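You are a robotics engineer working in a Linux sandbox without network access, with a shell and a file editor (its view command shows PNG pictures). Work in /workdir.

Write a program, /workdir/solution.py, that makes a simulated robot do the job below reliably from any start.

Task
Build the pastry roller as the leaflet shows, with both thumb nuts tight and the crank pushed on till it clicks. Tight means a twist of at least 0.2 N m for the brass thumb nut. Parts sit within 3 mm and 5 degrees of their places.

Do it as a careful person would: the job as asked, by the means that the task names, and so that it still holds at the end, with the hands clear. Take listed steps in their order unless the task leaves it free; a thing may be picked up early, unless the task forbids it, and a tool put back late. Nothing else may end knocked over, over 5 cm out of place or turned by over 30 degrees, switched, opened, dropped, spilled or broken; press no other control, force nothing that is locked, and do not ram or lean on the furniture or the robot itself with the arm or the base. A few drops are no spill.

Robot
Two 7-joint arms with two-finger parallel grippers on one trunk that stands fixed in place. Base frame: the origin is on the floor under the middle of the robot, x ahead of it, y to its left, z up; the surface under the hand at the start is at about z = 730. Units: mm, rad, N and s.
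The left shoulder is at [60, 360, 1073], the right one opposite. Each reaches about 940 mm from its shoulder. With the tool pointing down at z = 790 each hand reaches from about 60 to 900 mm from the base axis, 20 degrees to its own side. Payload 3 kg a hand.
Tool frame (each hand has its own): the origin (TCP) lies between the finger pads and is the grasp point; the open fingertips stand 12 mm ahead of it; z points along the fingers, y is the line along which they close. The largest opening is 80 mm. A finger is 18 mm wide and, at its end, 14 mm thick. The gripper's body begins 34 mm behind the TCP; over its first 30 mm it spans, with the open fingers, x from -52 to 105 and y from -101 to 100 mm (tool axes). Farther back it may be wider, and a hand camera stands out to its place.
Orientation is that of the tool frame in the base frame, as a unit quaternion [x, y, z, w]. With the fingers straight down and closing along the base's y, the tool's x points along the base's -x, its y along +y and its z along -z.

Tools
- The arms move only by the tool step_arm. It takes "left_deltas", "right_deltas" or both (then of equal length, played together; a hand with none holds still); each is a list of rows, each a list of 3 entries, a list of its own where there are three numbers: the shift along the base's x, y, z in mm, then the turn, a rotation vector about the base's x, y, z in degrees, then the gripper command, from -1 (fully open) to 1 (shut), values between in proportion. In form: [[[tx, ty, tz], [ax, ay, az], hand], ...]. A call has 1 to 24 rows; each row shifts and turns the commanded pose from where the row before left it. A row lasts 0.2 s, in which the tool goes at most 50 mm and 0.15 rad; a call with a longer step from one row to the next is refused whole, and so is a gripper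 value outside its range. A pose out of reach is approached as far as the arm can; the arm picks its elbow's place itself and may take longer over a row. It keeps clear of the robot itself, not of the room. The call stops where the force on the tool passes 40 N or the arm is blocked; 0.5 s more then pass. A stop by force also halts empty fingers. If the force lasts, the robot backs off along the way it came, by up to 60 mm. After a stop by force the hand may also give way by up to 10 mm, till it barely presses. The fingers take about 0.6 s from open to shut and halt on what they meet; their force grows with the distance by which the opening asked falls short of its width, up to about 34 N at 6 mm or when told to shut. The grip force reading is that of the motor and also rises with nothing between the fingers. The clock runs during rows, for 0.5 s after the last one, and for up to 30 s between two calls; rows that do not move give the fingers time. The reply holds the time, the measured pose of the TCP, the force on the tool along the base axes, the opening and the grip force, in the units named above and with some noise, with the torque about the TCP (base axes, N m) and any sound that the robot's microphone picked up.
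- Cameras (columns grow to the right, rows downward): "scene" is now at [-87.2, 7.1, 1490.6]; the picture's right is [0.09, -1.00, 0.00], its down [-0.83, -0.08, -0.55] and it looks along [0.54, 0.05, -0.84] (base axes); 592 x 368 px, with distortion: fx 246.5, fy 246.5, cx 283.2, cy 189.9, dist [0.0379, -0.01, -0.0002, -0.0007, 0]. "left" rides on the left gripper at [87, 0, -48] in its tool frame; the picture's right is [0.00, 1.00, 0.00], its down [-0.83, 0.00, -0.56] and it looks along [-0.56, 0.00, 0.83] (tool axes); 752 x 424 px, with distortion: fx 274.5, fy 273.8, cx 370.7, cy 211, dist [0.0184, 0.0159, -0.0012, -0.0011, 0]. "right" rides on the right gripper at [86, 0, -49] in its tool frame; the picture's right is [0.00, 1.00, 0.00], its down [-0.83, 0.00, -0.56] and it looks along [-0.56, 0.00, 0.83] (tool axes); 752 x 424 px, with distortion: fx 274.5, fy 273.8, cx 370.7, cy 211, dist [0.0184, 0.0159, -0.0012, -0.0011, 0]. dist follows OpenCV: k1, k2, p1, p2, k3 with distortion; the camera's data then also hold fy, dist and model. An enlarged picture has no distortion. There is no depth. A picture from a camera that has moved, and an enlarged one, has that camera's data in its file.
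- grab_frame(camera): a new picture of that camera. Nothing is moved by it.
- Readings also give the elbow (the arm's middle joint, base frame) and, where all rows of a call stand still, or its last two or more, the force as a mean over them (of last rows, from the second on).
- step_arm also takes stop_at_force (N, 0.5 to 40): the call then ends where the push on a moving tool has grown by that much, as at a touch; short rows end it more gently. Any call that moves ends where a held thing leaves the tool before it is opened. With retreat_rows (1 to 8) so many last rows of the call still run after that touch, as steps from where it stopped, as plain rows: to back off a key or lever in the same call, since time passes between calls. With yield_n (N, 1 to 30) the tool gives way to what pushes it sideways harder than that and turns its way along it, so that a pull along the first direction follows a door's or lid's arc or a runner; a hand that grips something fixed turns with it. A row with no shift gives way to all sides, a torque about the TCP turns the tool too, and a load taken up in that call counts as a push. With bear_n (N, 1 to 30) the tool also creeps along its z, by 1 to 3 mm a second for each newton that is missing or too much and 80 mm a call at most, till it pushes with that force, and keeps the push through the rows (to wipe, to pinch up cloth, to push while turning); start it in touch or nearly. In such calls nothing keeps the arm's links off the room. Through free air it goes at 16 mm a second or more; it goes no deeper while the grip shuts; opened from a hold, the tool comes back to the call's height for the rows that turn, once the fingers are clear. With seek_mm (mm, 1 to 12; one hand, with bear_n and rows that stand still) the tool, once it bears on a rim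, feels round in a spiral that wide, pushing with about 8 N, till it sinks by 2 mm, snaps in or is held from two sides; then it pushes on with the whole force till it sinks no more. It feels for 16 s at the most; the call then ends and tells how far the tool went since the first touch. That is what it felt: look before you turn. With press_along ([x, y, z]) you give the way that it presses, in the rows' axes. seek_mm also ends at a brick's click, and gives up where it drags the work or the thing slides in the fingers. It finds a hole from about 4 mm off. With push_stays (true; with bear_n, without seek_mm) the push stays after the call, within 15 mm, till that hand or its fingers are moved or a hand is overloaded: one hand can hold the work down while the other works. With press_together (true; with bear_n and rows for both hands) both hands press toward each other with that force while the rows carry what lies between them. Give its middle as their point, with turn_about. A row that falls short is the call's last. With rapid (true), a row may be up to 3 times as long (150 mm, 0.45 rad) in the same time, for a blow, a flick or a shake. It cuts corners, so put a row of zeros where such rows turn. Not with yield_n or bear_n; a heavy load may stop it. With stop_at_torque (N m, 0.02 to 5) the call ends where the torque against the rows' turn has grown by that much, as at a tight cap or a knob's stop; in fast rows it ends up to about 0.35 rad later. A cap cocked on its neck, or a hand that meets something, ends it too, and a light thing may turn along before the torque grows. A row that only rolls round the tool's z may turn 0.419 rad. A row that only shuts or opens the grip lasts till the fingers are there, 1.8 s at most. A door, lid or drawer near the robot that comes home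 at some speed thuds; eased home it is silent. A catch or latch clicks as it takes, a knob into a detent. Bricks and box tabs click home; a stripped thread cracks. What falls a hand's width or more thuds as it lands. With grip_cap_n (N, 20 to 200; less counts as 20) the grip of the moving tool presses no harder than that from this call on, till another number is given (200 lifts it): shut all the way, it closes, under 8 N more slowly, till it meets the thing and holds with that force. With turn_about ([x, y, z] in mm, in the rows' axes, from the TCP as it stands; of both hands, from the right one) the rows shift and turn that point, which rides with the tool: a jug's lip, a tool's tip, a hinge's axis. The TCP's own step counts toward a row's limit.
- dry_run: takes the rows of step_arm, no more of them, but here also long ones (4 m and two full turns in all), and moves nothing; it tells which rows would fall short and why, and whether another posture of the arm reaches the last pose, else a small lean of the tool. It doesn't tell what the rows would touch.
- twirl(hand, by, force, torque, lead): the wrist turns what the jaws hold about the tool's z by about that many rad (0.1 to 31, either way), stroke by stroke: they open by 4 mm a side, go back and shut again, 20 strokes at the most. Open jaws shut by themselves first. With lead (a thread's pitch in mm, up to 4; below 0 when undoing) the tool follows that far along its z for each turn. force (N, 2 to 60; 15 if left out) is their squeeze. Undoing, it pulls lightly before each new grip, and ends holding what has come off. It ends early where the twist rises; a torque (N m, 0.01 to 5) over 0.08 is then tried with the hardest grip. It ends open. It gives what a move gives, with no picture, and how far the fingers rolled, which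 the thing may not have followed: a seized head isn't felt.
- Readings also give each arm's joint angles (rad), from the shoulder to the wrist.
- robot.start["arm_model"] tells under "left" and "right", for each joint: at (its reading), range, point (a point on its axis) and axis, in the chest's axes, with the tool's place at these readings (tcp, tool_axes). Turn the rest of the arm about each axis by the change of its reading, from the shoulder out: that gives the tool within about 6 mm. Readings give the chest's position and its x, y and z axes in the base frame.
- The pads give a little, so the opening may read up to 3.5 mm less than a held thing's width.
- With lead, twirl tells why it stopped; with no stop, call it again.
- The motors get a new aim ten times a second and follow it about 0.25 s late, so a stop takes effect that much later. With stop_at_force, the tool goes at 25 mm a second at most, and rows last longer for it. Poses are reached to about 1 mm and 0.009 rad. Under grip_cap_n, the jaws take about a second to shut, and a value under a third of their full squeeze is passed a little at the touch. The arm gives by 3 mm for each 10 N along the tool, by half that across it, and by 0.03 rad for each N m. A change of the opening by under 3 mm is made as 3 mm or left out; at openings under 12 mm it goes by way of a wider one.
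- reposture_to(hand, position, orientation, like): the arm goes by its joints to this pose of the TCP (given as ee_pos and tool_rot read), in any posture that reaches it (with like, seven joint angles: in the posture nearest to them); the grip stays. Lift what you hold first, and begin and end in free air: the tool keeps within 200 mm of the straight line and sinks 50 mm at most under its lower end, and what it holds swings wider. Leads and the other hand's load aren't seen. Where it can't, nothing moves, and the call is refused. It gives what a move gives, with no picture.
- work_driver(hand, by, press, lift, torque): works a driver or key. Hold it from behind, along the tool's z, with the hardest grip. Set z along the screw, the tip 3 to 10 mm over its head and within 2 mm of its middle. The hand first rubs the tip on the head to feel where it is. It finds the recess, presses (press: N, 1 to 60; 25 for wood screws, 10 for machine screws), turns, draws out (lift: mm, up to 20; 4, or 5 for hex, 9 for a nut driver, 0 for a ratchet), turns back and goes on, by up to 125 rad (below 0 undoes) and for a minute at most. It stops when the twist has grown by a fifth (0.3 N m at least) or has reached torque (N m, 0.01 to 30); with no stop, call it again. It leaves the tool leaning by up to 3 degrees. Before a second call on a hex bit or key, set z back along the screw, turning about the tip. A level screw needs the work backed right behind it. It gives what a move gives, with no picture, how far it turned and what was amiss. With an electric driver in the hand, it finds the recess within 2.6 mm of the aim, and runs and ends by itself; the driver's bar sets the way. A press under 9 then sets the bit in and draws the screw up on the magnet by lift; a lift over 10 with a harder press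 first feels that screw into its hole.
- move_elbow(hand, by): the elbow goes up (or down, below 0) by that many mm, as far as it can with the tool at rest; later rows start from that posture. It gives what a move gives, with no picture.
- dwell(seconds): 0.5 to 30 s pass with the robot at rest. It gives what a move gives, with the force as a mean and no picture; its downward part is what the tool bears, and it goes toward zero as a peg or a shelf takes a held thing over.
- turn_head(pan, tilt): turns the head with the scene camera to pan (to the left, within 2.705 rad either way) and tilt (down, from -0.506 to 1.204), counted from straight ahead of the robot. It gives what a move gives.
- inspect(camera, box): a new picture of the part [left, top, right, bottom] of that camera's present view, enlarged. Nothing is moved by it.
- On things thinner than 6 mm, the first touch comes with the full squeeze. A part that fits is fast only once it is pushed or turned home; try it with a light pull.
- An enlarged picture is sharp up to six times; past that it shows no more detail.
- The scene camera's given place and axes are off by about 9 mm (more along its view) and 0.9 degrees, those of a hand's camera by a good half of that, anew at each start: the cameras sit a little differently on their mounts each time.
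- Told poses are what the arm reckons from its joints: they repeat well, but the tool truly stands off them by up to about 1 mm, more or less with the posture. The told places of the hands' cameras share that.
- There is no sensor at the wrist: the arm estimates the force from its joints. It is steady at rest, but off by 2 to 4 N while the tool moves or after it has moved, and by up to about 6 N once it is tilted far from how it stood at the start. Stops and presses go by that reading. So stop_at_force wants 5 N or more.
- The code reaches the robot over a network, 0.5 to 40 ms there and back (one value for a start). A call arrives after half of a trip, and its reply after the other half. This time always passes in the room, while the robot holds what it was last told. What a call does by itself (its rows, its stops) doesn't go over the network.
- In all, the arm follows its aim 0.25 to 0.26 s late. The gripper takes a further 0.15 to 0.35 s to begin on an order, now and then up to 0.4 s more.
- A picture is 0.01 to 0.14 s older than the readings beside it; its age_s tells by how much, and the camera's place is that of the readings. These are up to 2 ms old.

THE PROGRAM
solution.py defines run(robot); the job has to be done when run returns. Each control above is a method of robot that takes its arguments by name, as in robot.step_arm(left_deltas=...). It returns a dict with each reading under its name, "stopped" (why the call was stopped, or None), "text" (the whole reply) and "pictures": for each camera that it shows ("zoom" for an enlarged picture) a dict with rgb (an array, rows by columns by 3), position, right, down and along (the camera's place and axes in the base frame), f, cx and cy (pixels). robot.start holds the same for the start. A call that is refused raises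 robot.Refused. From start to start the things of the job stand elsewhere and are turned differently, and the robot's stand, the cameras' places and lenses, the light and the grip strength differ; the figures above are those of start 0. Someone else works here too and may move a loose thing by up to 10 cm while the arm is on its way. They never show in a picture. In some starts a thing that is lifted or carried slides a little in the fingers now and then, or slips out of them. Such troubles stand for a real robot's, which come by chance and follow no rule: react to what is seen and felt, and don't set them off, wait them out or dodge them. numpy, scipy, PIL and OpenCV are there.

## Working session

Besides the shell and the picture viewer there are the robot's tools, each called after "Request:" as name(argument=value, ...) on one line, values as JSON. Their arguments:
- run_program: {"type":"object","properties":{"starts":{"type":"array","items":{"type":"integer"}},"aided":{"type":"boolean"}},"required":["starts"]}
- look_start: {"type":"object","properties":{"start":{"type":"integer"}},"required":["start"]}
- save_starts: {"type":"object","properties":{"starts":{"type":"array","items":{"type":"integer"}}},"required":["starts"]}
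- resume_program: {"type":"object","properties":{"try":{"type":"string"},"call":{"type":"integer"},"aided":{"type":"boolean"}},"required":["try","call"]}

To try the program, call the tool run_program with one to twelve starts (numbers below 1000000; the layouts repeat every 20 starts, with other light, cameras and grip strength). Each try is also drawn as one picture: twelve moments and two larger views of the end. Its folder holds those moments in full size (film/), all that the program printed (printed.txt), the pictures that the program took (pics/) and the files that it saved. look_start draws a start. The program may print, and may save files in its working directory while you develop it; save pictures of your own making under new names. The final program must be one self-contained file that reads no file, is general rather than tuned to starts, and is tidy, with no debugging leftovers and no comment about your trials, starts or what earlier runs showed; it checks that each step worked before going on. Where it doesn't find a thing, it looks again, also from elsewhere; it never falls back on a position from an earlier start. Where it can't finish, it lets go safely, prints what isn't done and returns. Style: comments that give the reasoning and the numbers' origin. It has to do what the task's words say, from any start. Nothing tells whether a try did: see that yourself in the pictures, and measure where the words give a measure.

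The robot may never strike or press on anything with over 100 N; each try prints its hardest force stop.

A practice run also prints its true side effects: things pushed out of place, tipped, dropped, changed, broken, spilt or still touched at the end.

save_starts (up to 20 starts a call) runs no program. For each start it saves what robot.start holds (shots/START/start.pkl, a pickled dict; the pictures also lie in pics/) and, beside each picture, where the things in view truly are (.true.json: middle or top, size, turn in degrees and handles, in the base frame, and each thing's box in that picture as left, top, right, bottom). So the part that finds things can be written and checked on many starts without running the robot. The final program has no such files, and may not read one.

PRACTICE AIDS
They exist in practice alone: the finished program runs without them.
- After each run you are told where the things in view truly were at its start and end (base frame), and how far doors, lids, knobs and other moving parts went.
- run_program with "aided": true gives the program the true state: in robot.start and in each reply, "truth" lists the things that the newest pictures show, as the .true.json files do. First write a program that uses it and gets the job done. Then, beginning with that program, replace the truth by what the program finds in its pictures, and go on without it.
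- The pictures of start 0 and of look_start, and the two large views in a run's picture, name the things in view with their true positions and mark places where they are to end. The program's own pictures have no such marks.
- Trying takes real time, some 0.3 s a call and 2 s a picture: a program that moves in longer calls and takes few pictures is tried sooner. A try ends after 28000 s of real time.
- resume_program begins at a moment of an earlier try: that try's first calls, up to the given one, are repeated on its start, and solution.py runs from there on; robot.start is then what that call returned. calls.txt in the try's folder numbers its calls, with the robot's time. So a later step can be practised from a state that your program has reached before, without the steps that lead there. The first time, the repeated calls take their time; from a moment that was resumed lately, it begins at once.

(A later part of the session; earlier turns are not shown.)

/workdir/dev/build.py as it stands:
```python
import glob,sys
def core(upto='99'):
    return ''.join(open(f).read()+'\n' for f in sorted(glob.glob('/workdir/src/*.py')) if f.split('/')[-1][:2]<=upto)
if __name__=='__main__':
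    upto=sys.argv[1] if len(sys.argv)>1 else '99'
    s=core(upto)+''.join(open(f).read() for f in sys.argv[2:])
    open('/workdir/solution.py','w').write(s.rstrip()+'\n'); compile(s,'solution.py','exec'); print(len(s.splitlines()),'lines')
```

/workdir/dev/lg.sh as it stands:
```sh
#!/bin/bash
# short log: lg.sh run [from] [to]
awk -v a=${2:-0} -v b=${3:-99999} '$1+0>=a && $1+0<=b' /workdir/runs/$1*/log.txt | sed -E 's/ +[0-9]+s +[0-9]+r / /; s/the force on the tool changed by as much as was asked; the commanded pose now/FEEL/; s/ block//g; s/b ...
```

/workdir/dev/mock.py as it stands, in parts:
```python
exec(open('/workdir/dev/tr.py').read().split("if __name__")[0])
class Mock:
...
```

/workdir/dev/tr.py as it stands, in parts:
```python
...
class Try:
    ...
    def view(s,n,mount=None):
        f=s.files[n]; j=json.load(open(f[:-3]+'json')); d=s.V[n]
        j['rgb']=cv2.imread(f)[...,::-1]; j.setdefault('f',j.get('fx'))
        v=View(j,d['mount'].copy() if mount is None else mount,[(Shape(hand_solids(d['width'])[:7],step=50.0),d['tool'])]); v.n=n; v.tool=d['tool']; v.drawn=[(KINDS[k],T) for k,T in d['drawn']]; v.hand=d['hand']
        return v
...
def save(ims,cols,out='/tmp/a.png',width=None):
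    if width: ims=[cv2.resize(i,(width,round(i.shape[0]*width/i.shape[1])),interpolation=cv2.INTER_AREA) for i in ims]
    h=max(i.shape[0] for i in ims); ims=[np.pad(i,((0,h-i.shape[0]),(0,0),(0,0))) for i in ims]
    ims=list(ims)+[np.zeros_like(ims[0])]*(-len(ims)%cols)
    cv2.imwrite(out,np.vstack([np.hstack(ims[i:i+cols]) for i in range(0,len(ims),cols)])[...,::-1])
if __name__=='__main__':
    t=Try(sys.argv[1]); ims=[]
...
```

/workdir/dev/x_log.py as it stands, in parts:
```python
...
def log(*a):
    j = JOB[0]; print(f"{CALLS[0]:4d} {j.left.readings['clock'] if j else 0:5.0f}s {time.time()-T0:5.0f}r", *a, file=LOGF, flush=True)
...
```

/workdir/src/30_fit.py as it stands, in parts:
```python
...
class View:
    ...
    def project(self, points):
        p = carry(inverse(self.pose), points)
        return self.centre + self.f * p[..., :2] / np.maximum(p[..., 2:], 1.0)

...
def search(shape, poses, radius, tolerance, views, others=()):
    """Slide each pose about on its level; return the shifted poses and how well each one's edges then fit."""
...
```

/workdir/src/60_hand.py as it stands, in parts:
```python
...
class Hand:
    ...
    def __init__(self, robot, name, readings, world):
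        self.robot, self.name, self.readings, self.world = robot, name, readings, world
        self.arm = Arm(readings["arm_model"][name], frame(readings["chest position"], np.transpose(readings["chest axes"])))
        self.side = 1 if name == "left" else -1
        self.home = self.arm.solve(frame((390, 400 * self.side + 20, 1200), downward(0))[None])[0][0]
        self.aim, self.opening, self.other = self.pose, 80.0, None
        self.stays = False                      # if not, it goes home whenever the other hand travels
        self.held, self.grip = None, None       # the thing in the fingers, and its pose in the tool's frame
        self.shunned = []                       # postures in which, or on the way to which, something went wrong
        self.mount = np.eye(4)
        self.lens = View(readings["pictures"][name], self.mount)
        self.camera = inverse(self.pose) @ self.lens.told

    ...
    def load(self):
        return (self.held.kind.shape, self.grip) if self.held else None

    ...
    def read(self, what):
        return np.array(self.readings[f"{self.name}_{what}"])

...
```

```bash
cd /workdir && export OMP_NUM_THREADS=1; for s in 61 62 63 66 73 74 75; do echo "## $s"; n=$(grep "ckpt crank" runs/027_start$s/log.txt | head -1 | awk '{print $1}'); bash dev/lg.sh 027_start$s $n | grep -E "slide_in|sought|\* " | head -7; done; bash dev/lg.sh 027_start65 1660 | grep -v ckpt | tail -42 | awk 'NR<3 || NR>12'
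```

```text
## 61
 455 * step_arm right stopped in row 17 (right hand): FEEL [527.4 -91.3 829.7] [-1.1 -0.4 -3.1] 
 456 slide_in True miss [6.4 0.9 0.6] F [-1.1 -0.4 -3.1]
 459 sought crank [12.4 0.2 0.6] edges 0.20 [459] hangs 161.2
 464 sought crank [0.6 0.4 1.7] edges 0.17 [462, 464] hangs 141.1
 506 sought crank [1.4 0.2 1.8] edges 0.16 [504, 506] hangs 156.6
 532 sought crank [-0.8 0.2 0.6] edges 0.16 [530, 532] hangs 2.8
 574 sought crank [1.7 0.3 1.9] edges 0.15 [572, 574] hangs 156.3
## 62
 509 slide_in True miss [1.8 0.7 1.] F [0.9 -1.4 -1.5]
 512 sought crank [0.5 0.8 0.5] edges 0.24 [512] hangs 1.8
 517 sought crank [0. 0.5 0.4] edges 0.19 [515, 517] hangs 7.2
 543 sought crank [0.2 0.1 1.1] edges 0.15 [541, 543] hangs 7.4
 613 sought crank [-0.9 0.3 0.8] edges 0.15 [611, 613] hangs 6.5
 683 sought crank [-0.5 0.4 1.4] edges 0.15 [681, 683] hangs 0.8
 753 sought crank [-0.2 0.1 0.7] edges 0.15 [751, 753] hangs 7.4
## 63
 441 slide_in True miss [2.4 0.3 0.5] F [-0.3 -1.5 -2.2]
 444 sought crank [-1.2 0.3 0.2] edges 0.22 [444] hangs 174.9
 449 sought crank [-0.5 0.2 1.3] edges 0.15 [447, 449] hangs 8.1
 529 slide_in True miss [1.3 0.2 0.2] F [0.3 -1.3 0.8]
 532 sought crank [0.8 0.1 0.3] edges 0.19 [532] hangs 175.4
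 537 sought crank [-0. 0.3 0.8] edges 0.15 [535, 537] hangs 55.6
 564 sought crank [-0.2 0.5 1.2] edges 0.15 [562, 564] hangs 150.9
## 66
 739 slide_in True miss [2.4 0.3 1.1] F [-0.9 -2.4 -0.2]
 742 sought crank [0.1 0.2 0.3] edges 0.17 [742] hangs 54.8
 747 sought crank [-0.3 0.1 0.4] edges 0.17 [745, 747] hangs 4.9
 809 slide_in True miss [1.6 0.2 0.2] F [-1.3 -2.7 0.8]
 812 sought crank [0.2 0.5 2.4] edges 0.26 [812] hangs 5.5
 817 sought crank [2.4 0.8 1.6] edges 0.22 [815, 817] hangs 4.5
 861 sought crank [5.8 0.7 2.] edges 0.20 [859, 861] hangs 3.8
## 73
 424 slide_in True miss [1.4 0.2 0.6] F [-0.8 -3.3 0.5]
 427 sought crank [-0.1 1.1 0.7] edges 0.32 [427] hangs 2.1
 432 sought crank [1.8 0.6 0.3] edges 0.29 [430, 432] hangs 2.0
 476 sought crank [-1.2 0.9 2.1] edges 0.31 [474, 476] hangs 1.2
 502 sought crank [0.6 0.5 2.7] edges 0.30 [500, 502] hangs 2.0
 546 sought crank [-1.4 1.1 2.5] edges 0.33 [544, 546] hangs 2.4
 572 sought crank [0.6 0.3 2.5] edges 0.29 [570, 572] hangs 2.0
## 74
 426 * step_arm right stopped in row 11 (right hand): FEEL [495.6 -341.8 759.8] [-1.2 -1.7 -1.2] 
 450 slide_in True miss [3.7 0.6 0.2] F [-2.2 -1.3 -0.4]
 453 sought crank [-0.9 0.4 0.2] edges 0.18 [453] hangs 175.0
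 458 sought crank [-1.1 0.5 0.2] edges 0.14 [456, 458] hangs 19.2
 538 slide_in True miss [1.3 0.4 0.5] F [-1.1 -2.8 -1.3]
 541 sought crank [-1.2 0.4 0.9] edges 0.18 [541] hangs 175.0
 546 sought crank [-0.6 0.3 1.] edges 0.12 [544, 546] hangs 53.0
## 75
 557 slide_in True miss [3.2 0.6 0.4] F [0.8 -2.8 2.3]
 560 sought crank [4.2 0.3 1.7] edges 0.23 [560] hangs 9.2
 565 sought crank [4.4 0.4 1.2] edges 0.19 [563, 565] hangs 10.4
 634 sought crank [1. 0.2 1.1] edges 0.18 [632, 634] hangs 163.0
 661 sought crank [0. 0.8 1.3] edges 0.21 [659, 661] hangs 16.2
 703 sought crank [1. 0.2 1.2] edges 0.18 [701, 703] hangs 162.8
 730 sought crank [-0.1 1. 1.2] edges 0.21 [728, 730] hangs 17.2
1678 press right [526. -38. 829.6] [2.6 8.7 -1.3] [3.8 -8.6 -0.2]
1679 press left [524.7 153.1 833.3] [2.8 10.6 -1.3] [3.8 -8.6 -0.5]
1690 press left [525.6 153. 832.9] [2.9 20.5 -0.9] [1.7 -18.7 1.]
1691 press right [526.5 -37.1 829.4] [3. 20.3 -0.9] [1.2 -18.5 1.5]
1692 press right [526.7 -35.4 829.3] [2.8 18.9 -1.] [1.5 -16.6 0.2]
1693 press right [526.8 -35.3 829.1] [2.9 18.5 -1.2] [0.8 -19.1 1.2]
1694 press left [525.3 151.9 833.6] [2.9 21.1 -1.2] [0.9 -19. 1.1]
1695 press right [526.8 -35.3 829.1] [3.1 21.3 -1.3] [0. -21.8 1.6]
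1696 press left [525.3 151.9 833.6] [3.4 21.3 -1.3] [0.2 -21.7 1.5]
1697 press left [525.7 151.7 833.6] [2.6 25.4 -1.5] [0.1 -22. 1.6]
1698 press right [526.5 -35.3 829.4] [2.3 23.7 -1.4] [0.6 -23.5 1.1]
1698 * before snap [0.1 -22. 1.6]
1698 * step_arm right snap [526.5 -35.3 829.4] [0.6 -23.5 1.1] 
1699 press right [526.6 -35.3 829.4] [2.3 23.6 -1.5] [-0.4 -21.5 1.1]
1700 press left [525.4 150.7 834.2] [1.9 19.5 -1.2] [-0.3 -21. 1.3]
1701 press right [526.6 -35.3 829.4] [2. 19.2 -1.3] [1. -16.5 0.6]
1702 press left [525.2 150.7 834.3] [1.9 17. -1.2] [1.2 -16.2 0.4]
1703 press left [524.9 150.8 833.4] [1.9 14.3 -1.1] [1.2 -16.1 0.5]
1704 press right [526.5 -35.2 829.4] [1.8 14.4 -1.3] [2. -13.5 0.]
1705 press left [524.6 150.8 833.5] [2.2 11.5 -1.1] [1.9 -13.4 0.2]
1706 press right [526.5 -35.2 829.4] [2.1 11.5 -1.2] [2.7 -11. -0.3]
1707 press left [525.1 150.9 833.7] [2.1 9. -1.2] [2.7 -10.8 -0.2]
1708 press right [526.5 -35.2 829.4] [2. 8.9 -1.2] [3.4 -8.4 -0.7]
1709 press left [524.5 150.9 833.7] [2.1 6.5 -1.3] [3.3 -8.3 -0.7]
1710 press right [526.4 -35.2 829.4] [1.8 6.4 -1.1] [3.8 -5.9 -0.9]
1711 press left [524.5 151. 833.8] [1.8 2.3 -1.2] [3.9 -5.4 -1.]
1712 press right [525.5 -35.4 829.4] [2. 1.5 -1.4] [4.2 -0.7 -0.7]
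1716 sought crank [2.8 0.4 0.6] edges 0.59 [1716] hangs 0.2
1717 sought crank [2.7 0.8 0.7] edges 0.57 [1717] hangs 0.2
1719 sought crank [2.8 0.8 0.9] edges 0.57 [1719] hangs 0.4
1721 sought crank [2.7 0.8 0.8] edges 0.57 [1721] hangs 0.4
1727 end
```

```bash
cd /workdir && export OMP_NUM_THREADS=1; python - <<'E'
exec(open('/workdir/dev/tr.py').read().split("if __name__")[0])
ims=[]
for name,ns in (('027_start73',(424,427,430,432)),('027_start62',(515,517)),('027_start65',(436,1716)),('027_start74',(544,))):
    t=Try(name)
    for n in ns:
        n=min(t.V,key=lambda k:abs(k-n)); v=t.view(n); im=np.clip(255*(v.rgb/255)**0.6,0,255).astype(np.uint8).copy(); cv2.putText(im,f'{name[-2:]}:{n}',(5,20),0,0.7,(255,255,0),2); ims.append(im)
save(ims,3,width=620)
E
ls start0/pics; ls pics | head
```

```text
000_left.json
000_left.png
000_right.json
000_right.png
000_scene.json
000_scene.png
```

View /tmp/a.png

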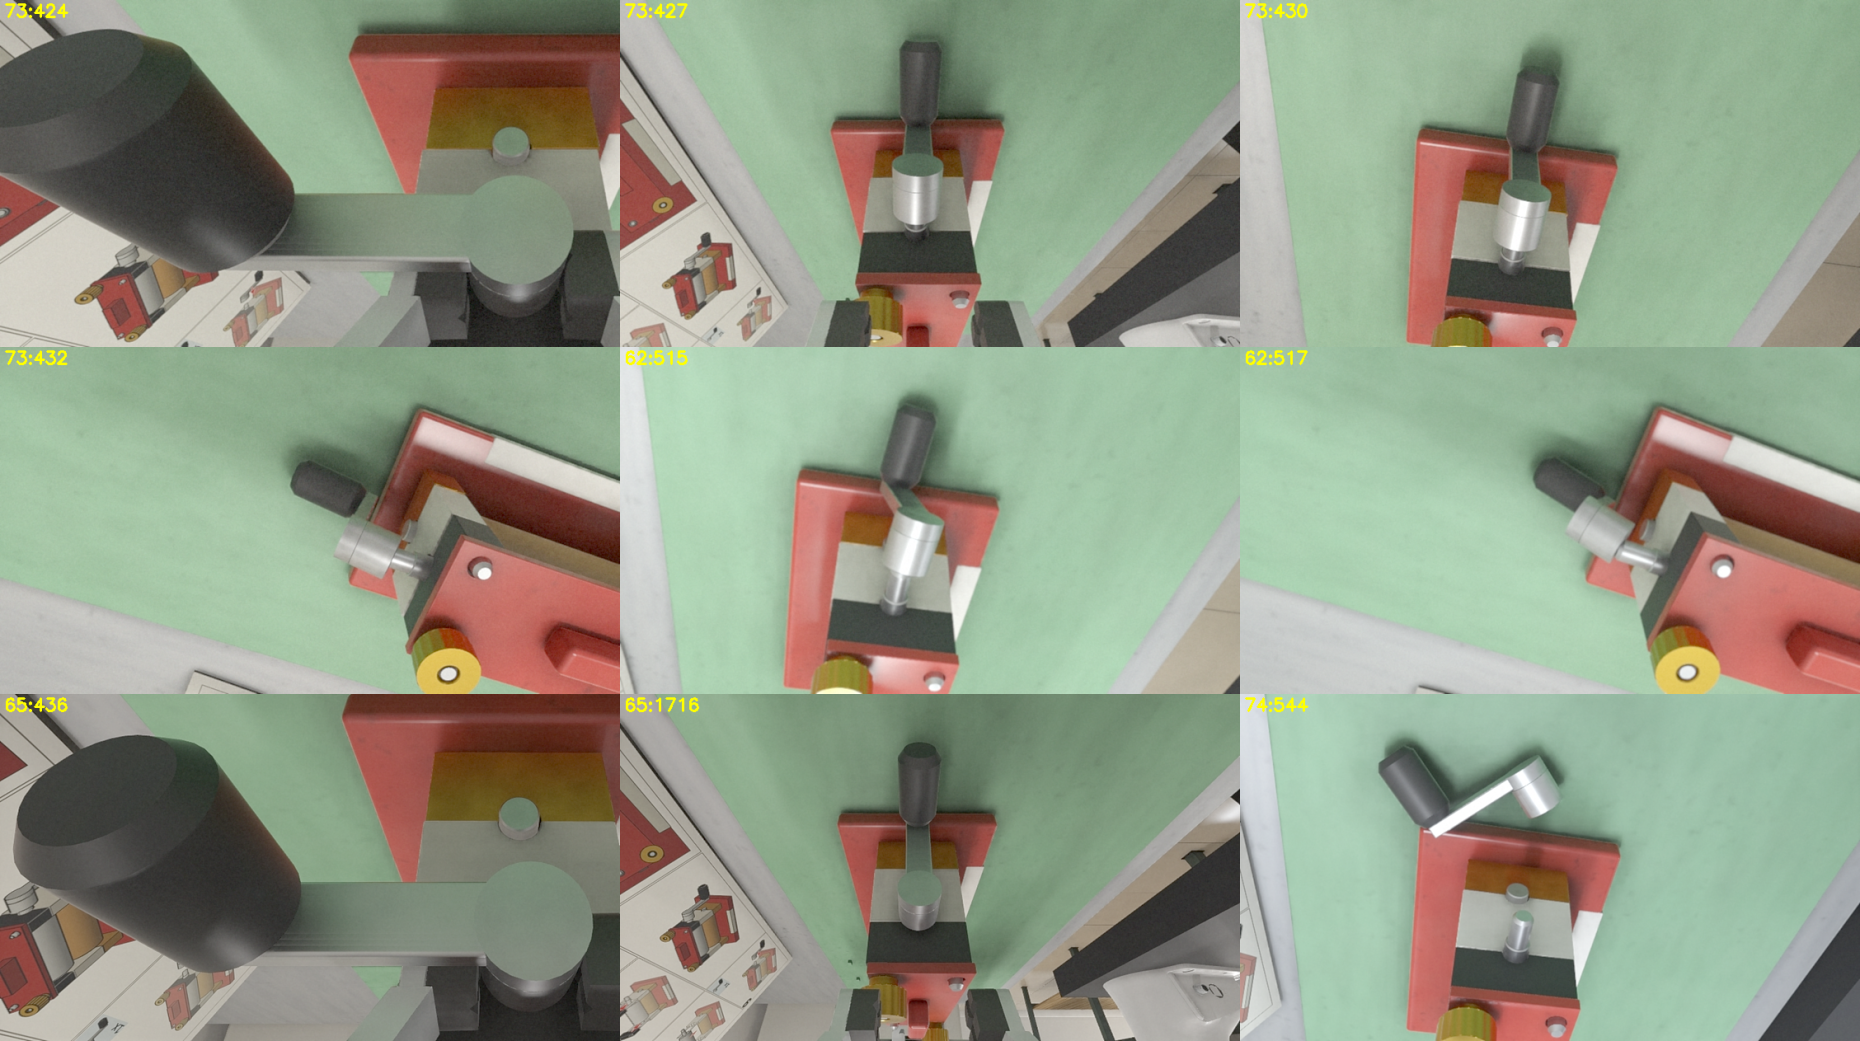

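```bash
cd /workdir && cat > dev/press.py <<'E'
import re,sys,glob,numpy as np
for r in sys.argv[1:]:
  for f in sorted(glob.glob(f'/workdir/runs/{r}*/log.txt')):
    seq=[]; head=''; top=0; print('##',f.split('/')[-2])
    def flush(end):
        if seq: print(head,' '.join(f'{y-seq[0][0]:.1f}:{F:.0f}' for y,F in seq if F>6),end)
        seq.clear()
    for l in open(f):
        if ' taken ' in l: flush(''); head=l.split()[0]+' w'+l.split('w ')[1].split()[0]; top=0
        m=re.search(r'press (left|right) (.*)',l)
        if m:
            v=[float(x) for x in re.findall(r'-?\d+\.\d*',m[2])]
            top=max(top,v[4])
            if m[1]=='right' and v[4]>top-2.5 and -v[7]>2: seq.append((v[1],-v[7]))
        if 'before snap' in l: flush('SNAP'); top=99
    flush('')
E
python dev/press.py 027_start65 027_start67; python - <<'E'
import pickle
for s in (65,67):
    D=pickle.load(open(f'/workdir/runs/027_start{s}/dev.pkl','rb')); print({k:v for k,v in D['start'].items() if 'grip' in k})
print(D['start']['text'][:1500])
E
grep -rhiE "gripper_force|grip force" runs/0*/printed.txt runs/0*/log.txt 2>/dev/null | head
```

```text
## 027_start65
427 w21.3 -0.1:8 -0.2:11 0.0:13 0.2:12 0.9:14 1.5:16 1.6:15 2.3:17 2.8:17 3.1:17 3.4:20 3.4:21 3.5:23 3.5:26 3.5:23 
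522 w21.3 0.0:7 0.0:8 0.0:8 0.1:10 0.3:12 1.0:10 1.6:12 2.3:12 3.1:14 3.8:14 4.1:14 5.0:14 5.1:17 5.1:17 5.3:18 5.0:21 5.1:21 
619 w21.3 0.1:6 0.1:10 0.2:10 0.3:12 0.3:15 0.3:18 0.5:17 0.6:20 0.7:22 0.7:22 
705 w21.3 -0.2:7 -0.3:10 -1.2:12 -1.2:15 -1.1:17 -1.1:20 -1.1:20 -0.6:21 1.0:21 1.0:21 2.0:21 2.9:21 3.0:22 3.1:24 3.0:22 
799 w21.2 0.1:6 0.2:9 0.3:11 1.0:11 1.1:13 1.7:11 2.0:12 2.5:14 2.6:14 2.8:16 3.0:19 3.1:19 3.7:20 4.0:21 4.0:22 4.0:20 
891 w21.3 0.7:8 0.8:10 0.7:10 0.7:13 0.8:15 0.9:18 0.8:18 0.6:21 1.0:21 1.9:22 2.8:21 4.0:20 5.9:24 SNAP
988 w21.3 0.1:6 -0.1:6 0.0:8 0.0:11 -0.1:14 -0.1:16 0.2:18 0.0:19 0.1:20 0.1:22 0.6:22 1.7:22 2.8:20 3.2:20 3.2:23 3.3:26 3.3:26 3.6:27 SNAP
1086 w21.3 0.0:8 -0.1:10 0.0:12 -0.1:15 -0.2:15 -0.2:17 -0.2:20 0.2:21 1.2:21 2.2:21 3.1:21 3.6:22 3.6:23 3.7:26 3.7:28 3.7:26 
1181 w21.3 0.7:8 0.7:8 0.7:11 0.7:14 0.7:16 0.7:19 0.7:19 0.9:21 0.8:19 
1270 w21.3 0.0:8 -0.5:8 -0.4:10 -0.9:14 -0.7:17 -1.0:18 -0.8:19 -0.1:20 1.5:20 1.6:20 2.4:20 2.7:22 2.7:22 
1367 w21.3 0.0:7 -0.4:8 -0.4:10 -1.1:13 -1.0:15 -0.3:15 0.1:14 0.9:16 1.6:15 1.7:18 2.3:20 2.8:20 3.1:21 3.2:24 SNAP
1463 w21.3 0.1:7 0.1:9 0.2:12 0.2:12 0.4:14 0.9:16 1.3:17 1.3:17 1.6:19 1.8:20 1.8:22 1.9:25 
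1552 w21.3 1.5:7 1.5:10 1.5:12 1.1:15 1.4:16 2.3:15 2.8:15 3.5:15 3.6:18 3.5:18 3.7:20 4.1:22 4.1:23 4.2:25 
1649 w21.3 0.2:6 0.2:9 0.3:11 0.3:14 0.3:14 0.4:16 0.7:19 1.1:18 2.8:17 2.9:19 2.9:22 2.9:24 SNAP
## 027_start67
490 w21.2 0.0:8 0.1:10 0.1:12 0.1:15 0.3:18 0.7:18 1.0:20 1.5:20 2.4:21 2.9:21 3.8:22 4.0:25 
{'left_gripper_force': 0.0, 'right_gripper_force': 0.1}
{'left_gripper_force': 0.1, 'right_gripper_force': 0.1}
clock: 0.0
left_ee_pos: [481.8, 56.1, 1032.5]
left_tool_rot: [0.0, 1.0, -0.001, 0.0]
left_ft_force: [0.0, 0.0, 0.0]
left_wrist_torque: [0.0, 0.0, 0.0]
left_width: 80.0
left_gripper_force: 0.1
left_joint angles: [0.539, -0.04, 0.086, 2.222, 0.005, 0.96, 0.621]
left_elbow: [116.0, 317.9, 1392.1]
right_ee_pos: [401.0, -393.8, 1054.3]
right_tool_rot: [0.0, 1.0, 0.0, 0.0]
right_ft_force: [0.0, 0.0, 0.0]
right_wrist_torque: [0.0, 0.0, 0.0]
right_width: 80.0
right_gripper_force: 0.1
right_joint angles: [-0.099, -0.634, 0.0, 2.714, 0.002, 1.061, -0.099]
right_elbow: [-60.1, -348.0, 1375.9]
chest position: [-0.1, 0.2, 1073.0]
chest axes: [[1.0, 0.0, 0.0], [0.0, 1.0, 0.0], [0.0, 0.0, 1.0]]
left_gripper_force: 0.1
right_gripper_force: 0.1
{'stopped': None, 'text': "clock: 2.2\nleft_ee_pos: [384.0, 381.1, 1123.9]\nleft_tool_rot: [0.001, 1.0, -0.002, 0.001]\nleft_ft_force: [-0.1, -2.2, -0.7]\nleft_wrist_torque: [0.06, -0.27, 0.24]\nleft_width: 80.0\nleft_gripper_force: 0.1\nleft_joint angles: [0.129, -0.763, -0.161, 2.608, -0.112, 1.29, 0.042]\nleft_elbow: [-96.1, 394.0, 1358.0]\nright_ee_pos: [371.3, -424.2, 1123.9]\nright_tool_rot: [0.0, 1.0, 0.002, 0.001]\nright_ft_force: [-1.7, 0.9, 0.9]\nright_wrist_torque: [-0.1, -0.17, 0.27]\nright_width: 80.0\nright_gripper_force: 0.1\nright_joint angles: [-0.007, -0.787, -0.162, 2.621, -0.115, 1.302, -0.091]\nright_elbow: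 [-106.9, -371.9, 1354.0]\nleft joints allow a turn about the tool's z of: [4.538, -3.142]\nright joints allow a turn about the tool's z of: [3.316, -4.538]\nchest position: [0.4, -0.1, 1073.2]\nchest axes: [[1.0, 0.0, -0.0004], [0.0, 1.0, 0.0], [0.0004, 0.0, 1.0]]\nhead pan, tilt: [0.093, 0.991]", 'clock': 2.2, 'left_ee_pos': [384.0, 381.1, 1123.9], 'left_tool_rot': [0.001, 1.0, -0.002, 0.001], 'left_ft_force': [-0.1, -2.2, -0.7], 'left_wrist_torque': [0.06, -0.27, 0.24], 'left_width': 80.0, 'left_gripper_force': 0.1, 'left_joint angles': [0.129, -0.763, -0.161, 2.608, -0.112, 1.29, 0.042], 'left_elbow': [-96.1, 394.0, 1358.0], 'right_ee_pos': [371.3, -424.2, 1123.9], 'right_tool_rot': [0.0, 1.0, 0.002, 0.001], 'right_ft_force': [-1.7, 0.9, 0.9], 'right_wrist_torque': [-0.1, -0.17, 0.27], 'right_width': 80.0, 'right_gripper_force': 0.1, 'right_joint angles': [-0.007, -0.787, -0.162, 2.621, -0.115, 1.302, -0.091], 'right_elbow': [-106.9, -371.9, 1354.0], "left joints allow a turn about the tool's z of": [4.538, -3.142], "right joints allow a turn about the tool's z of": [3.316, -4.538], 'chest position': [0.4, -0.1, 1073.2], 'chest axes': [[1.0, 0.0, -0.0004], [0.0, 1.0, 0.0], [0.0004, 0.0, 1.0]], 'head pan, tilt': [0.093, 0.991], 'truth': [{'name': 'bronze seat block', 'centre': [572.0, -419.0, 744.0], 'size': [18.0, 58.0, 28.0], 'yaw': 104.0, 'tilt': 0, 'foot_top_z': [730.0, 758.0]}, {'name': 'bronze seat block', 'centre': [464.0, -395.0, 744.0], 'size': [18.0, 58.0, 28.0], 'yaw': 107.0, 'tilt': 0, 'foot_top_z': [730.0, 758.0]}, {'name': 'white spacer block', 'centre': [290.0, 104.0, 759.0], 'size': [18.0, 58.0, 42.0], 'yaw': 147.0, 'tilt': 0, 'foot_top_z': [738.0, 779.0]}, {'name': 'white spacer block', 'centre': [322.0, 1.0, 759.0], 'size': [18.0, 58.0, 42.0], 'yaw':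 -59.0, 'tilt': 0, 'foot_top_z': [738.0, 779.0]}, {'name': 'black cover block', 'centre': [262.0, -101.0, 751.0], 'size': [18.0, 58.0, 26.0], 'yaw': 158.0, 'tilt': 0, 'foot_top_z': [738.0, 764.0]}, {'name': 'black cover block', 'centre': [534.0, -108.0, 751.0], 'size': [18.0, 58.0, 26.0], 'yaw': -175.0, 'tilt': 0, 'foot_top_z': [738.0, 764.0]}, {'name': 'wooden roller', 'centre': [511.0, 312.0, 758.0], 'size': [40.0, 40.0, 166.0], 'yaw': 180.0, 'tilt': 90, 'foot_top_z': [737.0, 779.0]}, {'name': 'steel drive roller', 'centre': [421.0, 301.0, 758.0], 'size': [40.0, 40.0, 187.0], 'yaw': 180.0, 'tilt': 90, 'foot_top_z': [737.0, 779.0]}, {'name': 'red top plate', 'centre': [303.0, 296.0, 750.0], 'size': [162.0, 58.0, 24.0], 'yaw': 45.0, 'tilt': 0, 'foot_top_z': [738.0, 762.0]}, {'name': 'brass thumb nut', 'centre': [336.0, -110.0, 748.0], 'size': [26.0, 26.0, 20.0], 'yaw': 73.0, 'tilt': 0, 'foot_top_z': [738.0, 758.0]}, {'name': 'brass thumb nut', 'centre': [529.0, 6.0, 748.0], 'size': [26.0, 26.0, 20.0], 'yaw': -50.0, 'tilt': 0, 'foot_top_z': [738.0, 758.0]}, {'name': 'roller crank', 'centre': [321.0, -291.0, 749.0], 'size': [75.0, 22.0, 66.0], 'yaw': 0.0, 'tilt': 90, 'foot_top_z': [738.0, 760.0]}], 'pictures': []}
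{'stopped': 'stopped in row 2 (right hand): the arm was blocked (upper arm on something outside); the commanded pose is now the measured one', 'clock': 26.0, 'left_ee_pos': [400.2, 348.5, 1050.6], 'left_tool_rot': [0.001, 1.0, 0.001, 0.0], 'left_ft_force': [-1.2, -0.2, 0.5], 'left_wrist_torque': [0.03, -0.08, 0.13], 'left_width': 80.0, 'left_gripper_force': 0.0, 'left_joint angles': [0.133, -0.642, -0.094, 2.726, -0.066, 1.056, 0.087], 'left_elbow': [-60.9, 384.1, 1375.1], 'right_ee_pos': [441.0, -19.1, 1047.3], 'right_tool_rot': [0.618, 0.786, 0.002, 0.016], 'right_ft_force': [-1.0, 0.8, 0.3], 'right_wrist_torque': [-0.1, -0.17, 0.07], 'right_width': 80.0, 'right_gripper_force': 0.0, 'right_joint angles': [2.313, -0.761, -1.365, 2.178, -0.819, 1.278, -3.629], 'right_elbow': [259.2, -457.0, 1313.0], "right joints allow a turn about the tool's z of": [6.109, -0.175], 'the right upper arm leant on something, up to 104 N': '', 'chest position': [0.1, -0.0, 1073.0], 'chest axes': [[1.0, 0.0, 0.0001], [0.0, 1.0, 0.0], [-0.0001, 0.0, 1.0]], 'head pan, tilt': [0.093, 0.991], 'hardest press of base, trunk or arm so far': '100 N', 'stops so far': 4, 'stopped in row 2 (right hand)': 'the arm was blocked (upper arm on something outside); the commanded pose is now the measured one'}
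{'stopped': 'stopped in row 2 (right hand): the arm was blocked (upper arm on something outside); the commanded pose is now the measured one', 'clock': 27.9, 'left_ee_pos': [400.1, 347.7, 1050.7], 'left_tool_rot': [0.001, 1.0, 0.001, 0.0], 'left_ft_force': [-0.7, -1.0, -0.8], 'left_wrist_torque': [0.05, -0.18, 0.21], 'left_width': 80.0, 'left_gripper_force': 0.1, 'left_joint angles': [0.133, -0.642, -0.094, 2.726, -0.065, 1.056, 0.089], 'left_elbow': [-60.9, 384.1, 1375.1], 'right_ee_pos': [435.6, -12.5, 1040.5], 'right_tool_rot': [0.601, 0.799, 0.0, 0.02], 'right_ft_force': [-1.0, 0.1, 0.9], 'right_wrist_torque': [-0.11, -0.09, 0.23], 'right_width': 80.0, 'right_gripper_force': 0.1, 'right_joint angles': [2.353, -0.799, -1.377, 2.178, -0.862, 1.297, -3.627], 'right_elbow': [268.9, -456.1, 1305.0], "right joints allow a turn about the tool's z of": [6.109, -0.175], 'the right upper arm leant on something, up to 76 N': '', 'chest position': [0.3, -0.1, 1073.0], 'chest axes': [[1.0, 0.0, -0.0001], [0.0, 1.0, 0.0001], [0.0001, -0.0001, 1.0]], 'head pan, tilt': [0.093, 0.991], 'hardest press of base, trunk or arm so far': '100 N', 'stops so far': 5, 'stopped in row 2 (right hand)': 'the arm was blocked (upper arm on something outside); the commanded pose is now the measured one'}
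{'stopped': 'stopped in row 2 (right hand): the arm was blocked (upper arm on something outside); the commanded pose is now the measured one', 'clock': 30.2, 'left_ee_pos': [399.9, 347.2, 1051.5], 'left_tool_rot': [0.001, 1.0, 0.001, 0.0], 'left_ft_force': [-0.1, -1.5, 0.1], 'left_wrist_torque': [0.19, -0.08, 0.15], 'left_width': 80.0, 'left_gripper_force': 0.1, 'left_joint angles': [0.134, -0.642, -0.093, 2.726, -0.065, 1.058, 0.089], 'left_elbow': [-60.9, 384.1, 1375.1], 'right_ee_pos': [426.0, -6.9, 1031.8], 'right_tool_rot': [0.58, 0.815, -0.002, 0.027], 'right_ft_force': [-0.1, 0.9, 0.3], 'right_wrist_torque': [-0.16, -0.08, 0.19], 'right_width': 80.0, 'right_gripper_force': 0.1, 'right_joint angles': [2.386, -0.834, -1.384, 2.194, -0.909, 1.314, -3.63], 'right_elbow': [278.1, -454.9, 1296.9], "right joints allow a turn about the tool's z of": [6.109, 0.0], 'the right upper arm leant on something, up to 95 N': '', 'chest position': [0.1, -0.1, 1073.0], 'chest axes': [[1.0, 0.0, 0.0001], [0.0, 1.0, 0.0001], [-0.0001, -0.0001, 1.0]], 'head pan, tilt': [0.093, 0.991], 'hardest press of base, trunk or arm so far': '100 N', 'stops so far': 6, 'stopped in row 2 (right hand)': 'the arm was blocked (upper arm on something outside); the commanded pose is now the measured one'}
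left_gripper_force: 0.1
right_gripper_force: 0.1
{'stopped': 'stopped (right hand): the arm was blocked; the commanded pose is now the measured one', 'clock': 33.6, 'left_ee_pos': [400.1, 346.9, 1051.6], 'left_tool_rot': [0.001, 1.0, 0.0, 0.0], 'left_ft_force': [-0.6, -0.3, -0.7], 'left_wrist_torque': [0.14, -0.26, 0.02], 'left_width': 80.0, 'left_gripper_force': 0.1, 'left_joint angles': [0.134, -0.642, -0.093, 2.724, -0.065, 1.058, 0.091], 'left_elbow': [-60.9, 384.1, 1375.1], 'right_ee_pos': [423.7, -2.3, 1028.3], 'right_tool_rot': [0.561, 0.827, -0.004, 0.03], 'right_ft_force': [-2.1, 1.6, 1.6], 'right_wrist_torque': [-0.2, -0.14, 0.18], 'right_width': 80.0, 'right_gripper_force': 0.1, 'right_joint angles': [2.452, -1.005, -1.367, 2.175, -1.042, 1.445, -3.587], 'right_elbow': [310.0, -461.8, 1257.1], 'right hand out of reach, approached as far as the arm can': 'row 1', 'the right upper arm leant on something, up to 41 N': '', 'chest position': [0.2, -0.0, 1073.0], 'chest axes': [[1.0, 0.0, 0.0], [0.0, 1.0, 0.0], [0.0, 0.0, 1.0]], 'head pan, tilt': [0.093, 0.991], 'hardest press of base, trunk or arm so far': '100 N', 'stops so far': 8, 'stopped (right hand)': 'the arm was blocked; the commanded pose is now the measured one'}
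{'stopped': 'stopped in row 2 (right hand): the arm was blocked (upper arm on something outside); the commanded pose is now the measured one', 'clock': 35.2, 'left_ee_pos': [400.1, 346.8, 1051.6], 'left_tool_rot': [0.001, 1.0, 0.001, 0.0], 'left_ft_force': [-1.1, -1.1, 0.5], 'left_wrist_torque': [0.22, -0.29, 0.06], 'left_width': 80.0, 'left_gripper_force': 0.0, 'left_joint angles': [0.134, -0.642, -0.093, 2.724, -0.065, 1.058, 0.091], 'left_elbow': [-60.9, 384.1, 1375.1], 'right_ee_pos': [422.6, 7.4, 1027.9], 'right_tool_rot': [0.555, 0.831, -0.005, 0.031], 'right_ft_force': [0.0, 0.4, 0.6], 'right_wrist_torque': [-0.11, 0.06, 0.24], 'right_width': 80.0, 'right_gripper_force': 0.1, 'right_joint angles': [2.487, -0.995, -1.384, 2.154, -1.04, 1.442, -3.594], 'right_elbow': [313.2, -452.0, 1257.9], 'right hand out of reach, approached as far as the arm can': 'row 2 (row 2: joint 2, 7 at its end (1 is at the shoulder); short by 11.0 mm and 0.07 rad)', "right joints allow a turn about the tool's z of": [6.283, 0.0], 'the right upper arm leant on something, up to 18 N': '', 'chest position': [0.2, -0.1, 1073.0], 'chest axes': [[1.0, 0.0, 0.0], [0.0, 1.0, 0.0001], [0.0, -0.0001, 1.0]], 'head pan, tilt': [0.093, 0.991], 'hardest press of base, trunk or arm so far': '100 N', 'stops so far': 9, 'stopped in row 2 (right hand)': 'the arm was blocked (upper arm on something outside); the commanded pose is now the measured one'}
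```

```bash
cd /workdir && grep -E "plan crank|laid|locate crank| load |slide_in" runs/027_start65/log.txt | awk '$1>410' | sed -E 's/ +[0-9]+s +[0-9]+r / /; s/ +/ /g; s/edges.*//; s/right w 22//; s/cost.*//; s/ F .*//' | awk '/plan/{p=$0; sub(/.*\]/,"",p); next} /locate/{printf "\n%s", $0; next} /load/ && !l {printf " |%s %s", p, $0; l=1; next} /slide_in/{l=0; sub(/.*miss/,""); printf " miss%s", $0} /laid/{printf " %s", $0}' | sed -E 's/locate crank//; s/tilt [0-9]+//'; echo; OMP_NUM_THREADS=1 python - <<'E'
exec(open('/workdir/dev/tr.py').read().split("if __name__")[0])
t=Try('027_start65'); ims=[]
ns=[n for n in sorted(t.V) if n>425 and t.V[n]['width']<23 and t.V[n]['width']>20]
print(ns)
for n in (432,527,714-5,1095-5):
    n=min(ns,key=lambda k:abs(k-n)); v=t.view(n); im=np.clip(255*(v.rgb/255)**0.5,0,255).astype(np.uint8).copy()
    c=v.project(v.tool[:3,3]).astype(int); x0=int(np.clip(c[0]-130,0,im.shape[1]-260)); y0=int(np.clip(c[1]-110,0,im.shape[0]-180)); im=cv2.resize(im[y0:y0+180,x0:x0+260],None,fx=3,fy=3,interpolation=cv2.INTER_CUBIC)
    cv2.putText(im,f'{n}',(5,20),0,0.7,(255,255,0),2); ims.append(im)
save(ims,2)
print(np.array(t.D['start']['arm_model']['right']['range']))
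E
```

```text
 419  [ 394.5 -258.9 749.4]   |  lean 15   432 load [ 0.7 -0.4 -0.3] [ 0. -0.1 0.2]  miss [0.8 0.6 0.4]  509 laid [ 463. -220.9 749. ]
 514  [ 464.6 -226.3 749.3]   |  lean 15   527 load [ 0.2 -0.4 0.2] [-0.4 -0.3 0.2]  miss [1.7 0.6 0.1]  605 laid [ 462.5 -220.5 749. ]
 611  [ 463.4 -226.9 749.1]   |  lean 15   624 load [-0.3 -0.2 -0.1] [-0.3 0.1 0.1]  miss [2.3 0.8 0.4]  691 laid [ 463.3 -220.4 749. ]
 697  [ 463.5 -221.9 749.6]   |  lean 20   710 load [ 0.5 -0.3 -0. ] [-0.6 -0.2 -0.1]  miss [1.4 0.8 0.4]  786 laid [ 463. -220.8 749. ]
 791  [ 464.7 -225.6 748.7]   |  lean 15   804 load [-0.5 -0.5 -1. ] [-0.3 -0.2 0.1]  miss [1.2 0.7 0.5]  877 laid [ 462.8 -221.1 749. ]
 883  [ 463.6 -226. 749. ]   |  lean 15   896 load [-0.9 -0.6 -0.1] [-0.2 -0.5 -0.1]  miss [1.1 0.7 0.7]  975 laid [ 483.8 -220.1 749. ]
 980  [ 486.9 -226.6 749.2]   |  lean 20   993 load [ 0.4 -0.3 0.3] [-0. 0. -0.1]  miss [1.6 0.7 0.4] 1072 laid [ 462.7 -220.4 749. ]
1078  [ 465.5 -225.4 749.2]   |  lean 20  1090 load [-0. -0.5 0.1] [-0.3 0.3 -0. ]  miss [1.8 0.3 0.4] 1168 laid [ 463.1 -220.4 749. ]
1173  [ 468. -224.8 749.6]   |  lean 15  1186 load [ 0.6 -0.3 0. ] [-0.6 -0.2 -0.2]  miss [2.8 1. 0.1] 1256 laid [ 462.6 -220.4 749. ]
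1262  [ 462.9 -221.9 749.1]   |  lean 20  1275 load [-0.4 -0.4 -0.3] [-0.2 -0.1 -0.2]  miss [1.7 0.6 0.2] 1353 laid [ 462.6 -220.3 749. ]
1359  [ 466.6 -224.6 749.1]   |  lean 15  1372 load [ 0.3 -0.8 -0.1] [-0.4 -0.2 -0.1]  miss [0.9 0.1 0.5] 1450 laid [ 462.5 -220.3 749. ]
1455  [ 465.8 -226.9 749.4]   |  lean 20  1467 load [ 0.2 -0. -0.4] [-0.6 -0.1 -0.2]  miss [2.5 1. 0.7] 1539 laid [ 484.9 -220.5 749. ]
1544  [ 486.1 -223.2 749.4]   |  lean 15  1557 load [ 0.9 -0.4 0.1] [-0.2 -0.1 -0.4]  miss [1.7 0.3 0.3] 1636 laid [ 462.6 -220.2 749. ]
1641  [ 465.2 -226.5 749.2]   |  lean 20  1653 load [ 0.2 -0.3 -0.3] [-0.7 -0.3 0.2]  miss [1.7 0.4 0.3]
[432, 433, 436, 527, 528, 531, 624, 625, 628, 710, 711, 714, 804, 805, 808, 896, 897, 900, 993, 994, 997, 1090, 1091, 1094, 1186, 1187, 1190, 1275, 1276, 1279, 1372, 1373, 1376, 1467, 1468, 1471, 1557, 1558, 1561, 1653, 1654, 1657]
[[-2.86  2.86]
 [-1.73  1.73]
 [-2.86  2.86]
 [ 0.1   3.04]
 [-2.86  2.86]
 [-0.58  3.12]
 [-3.65  2.08]]
```

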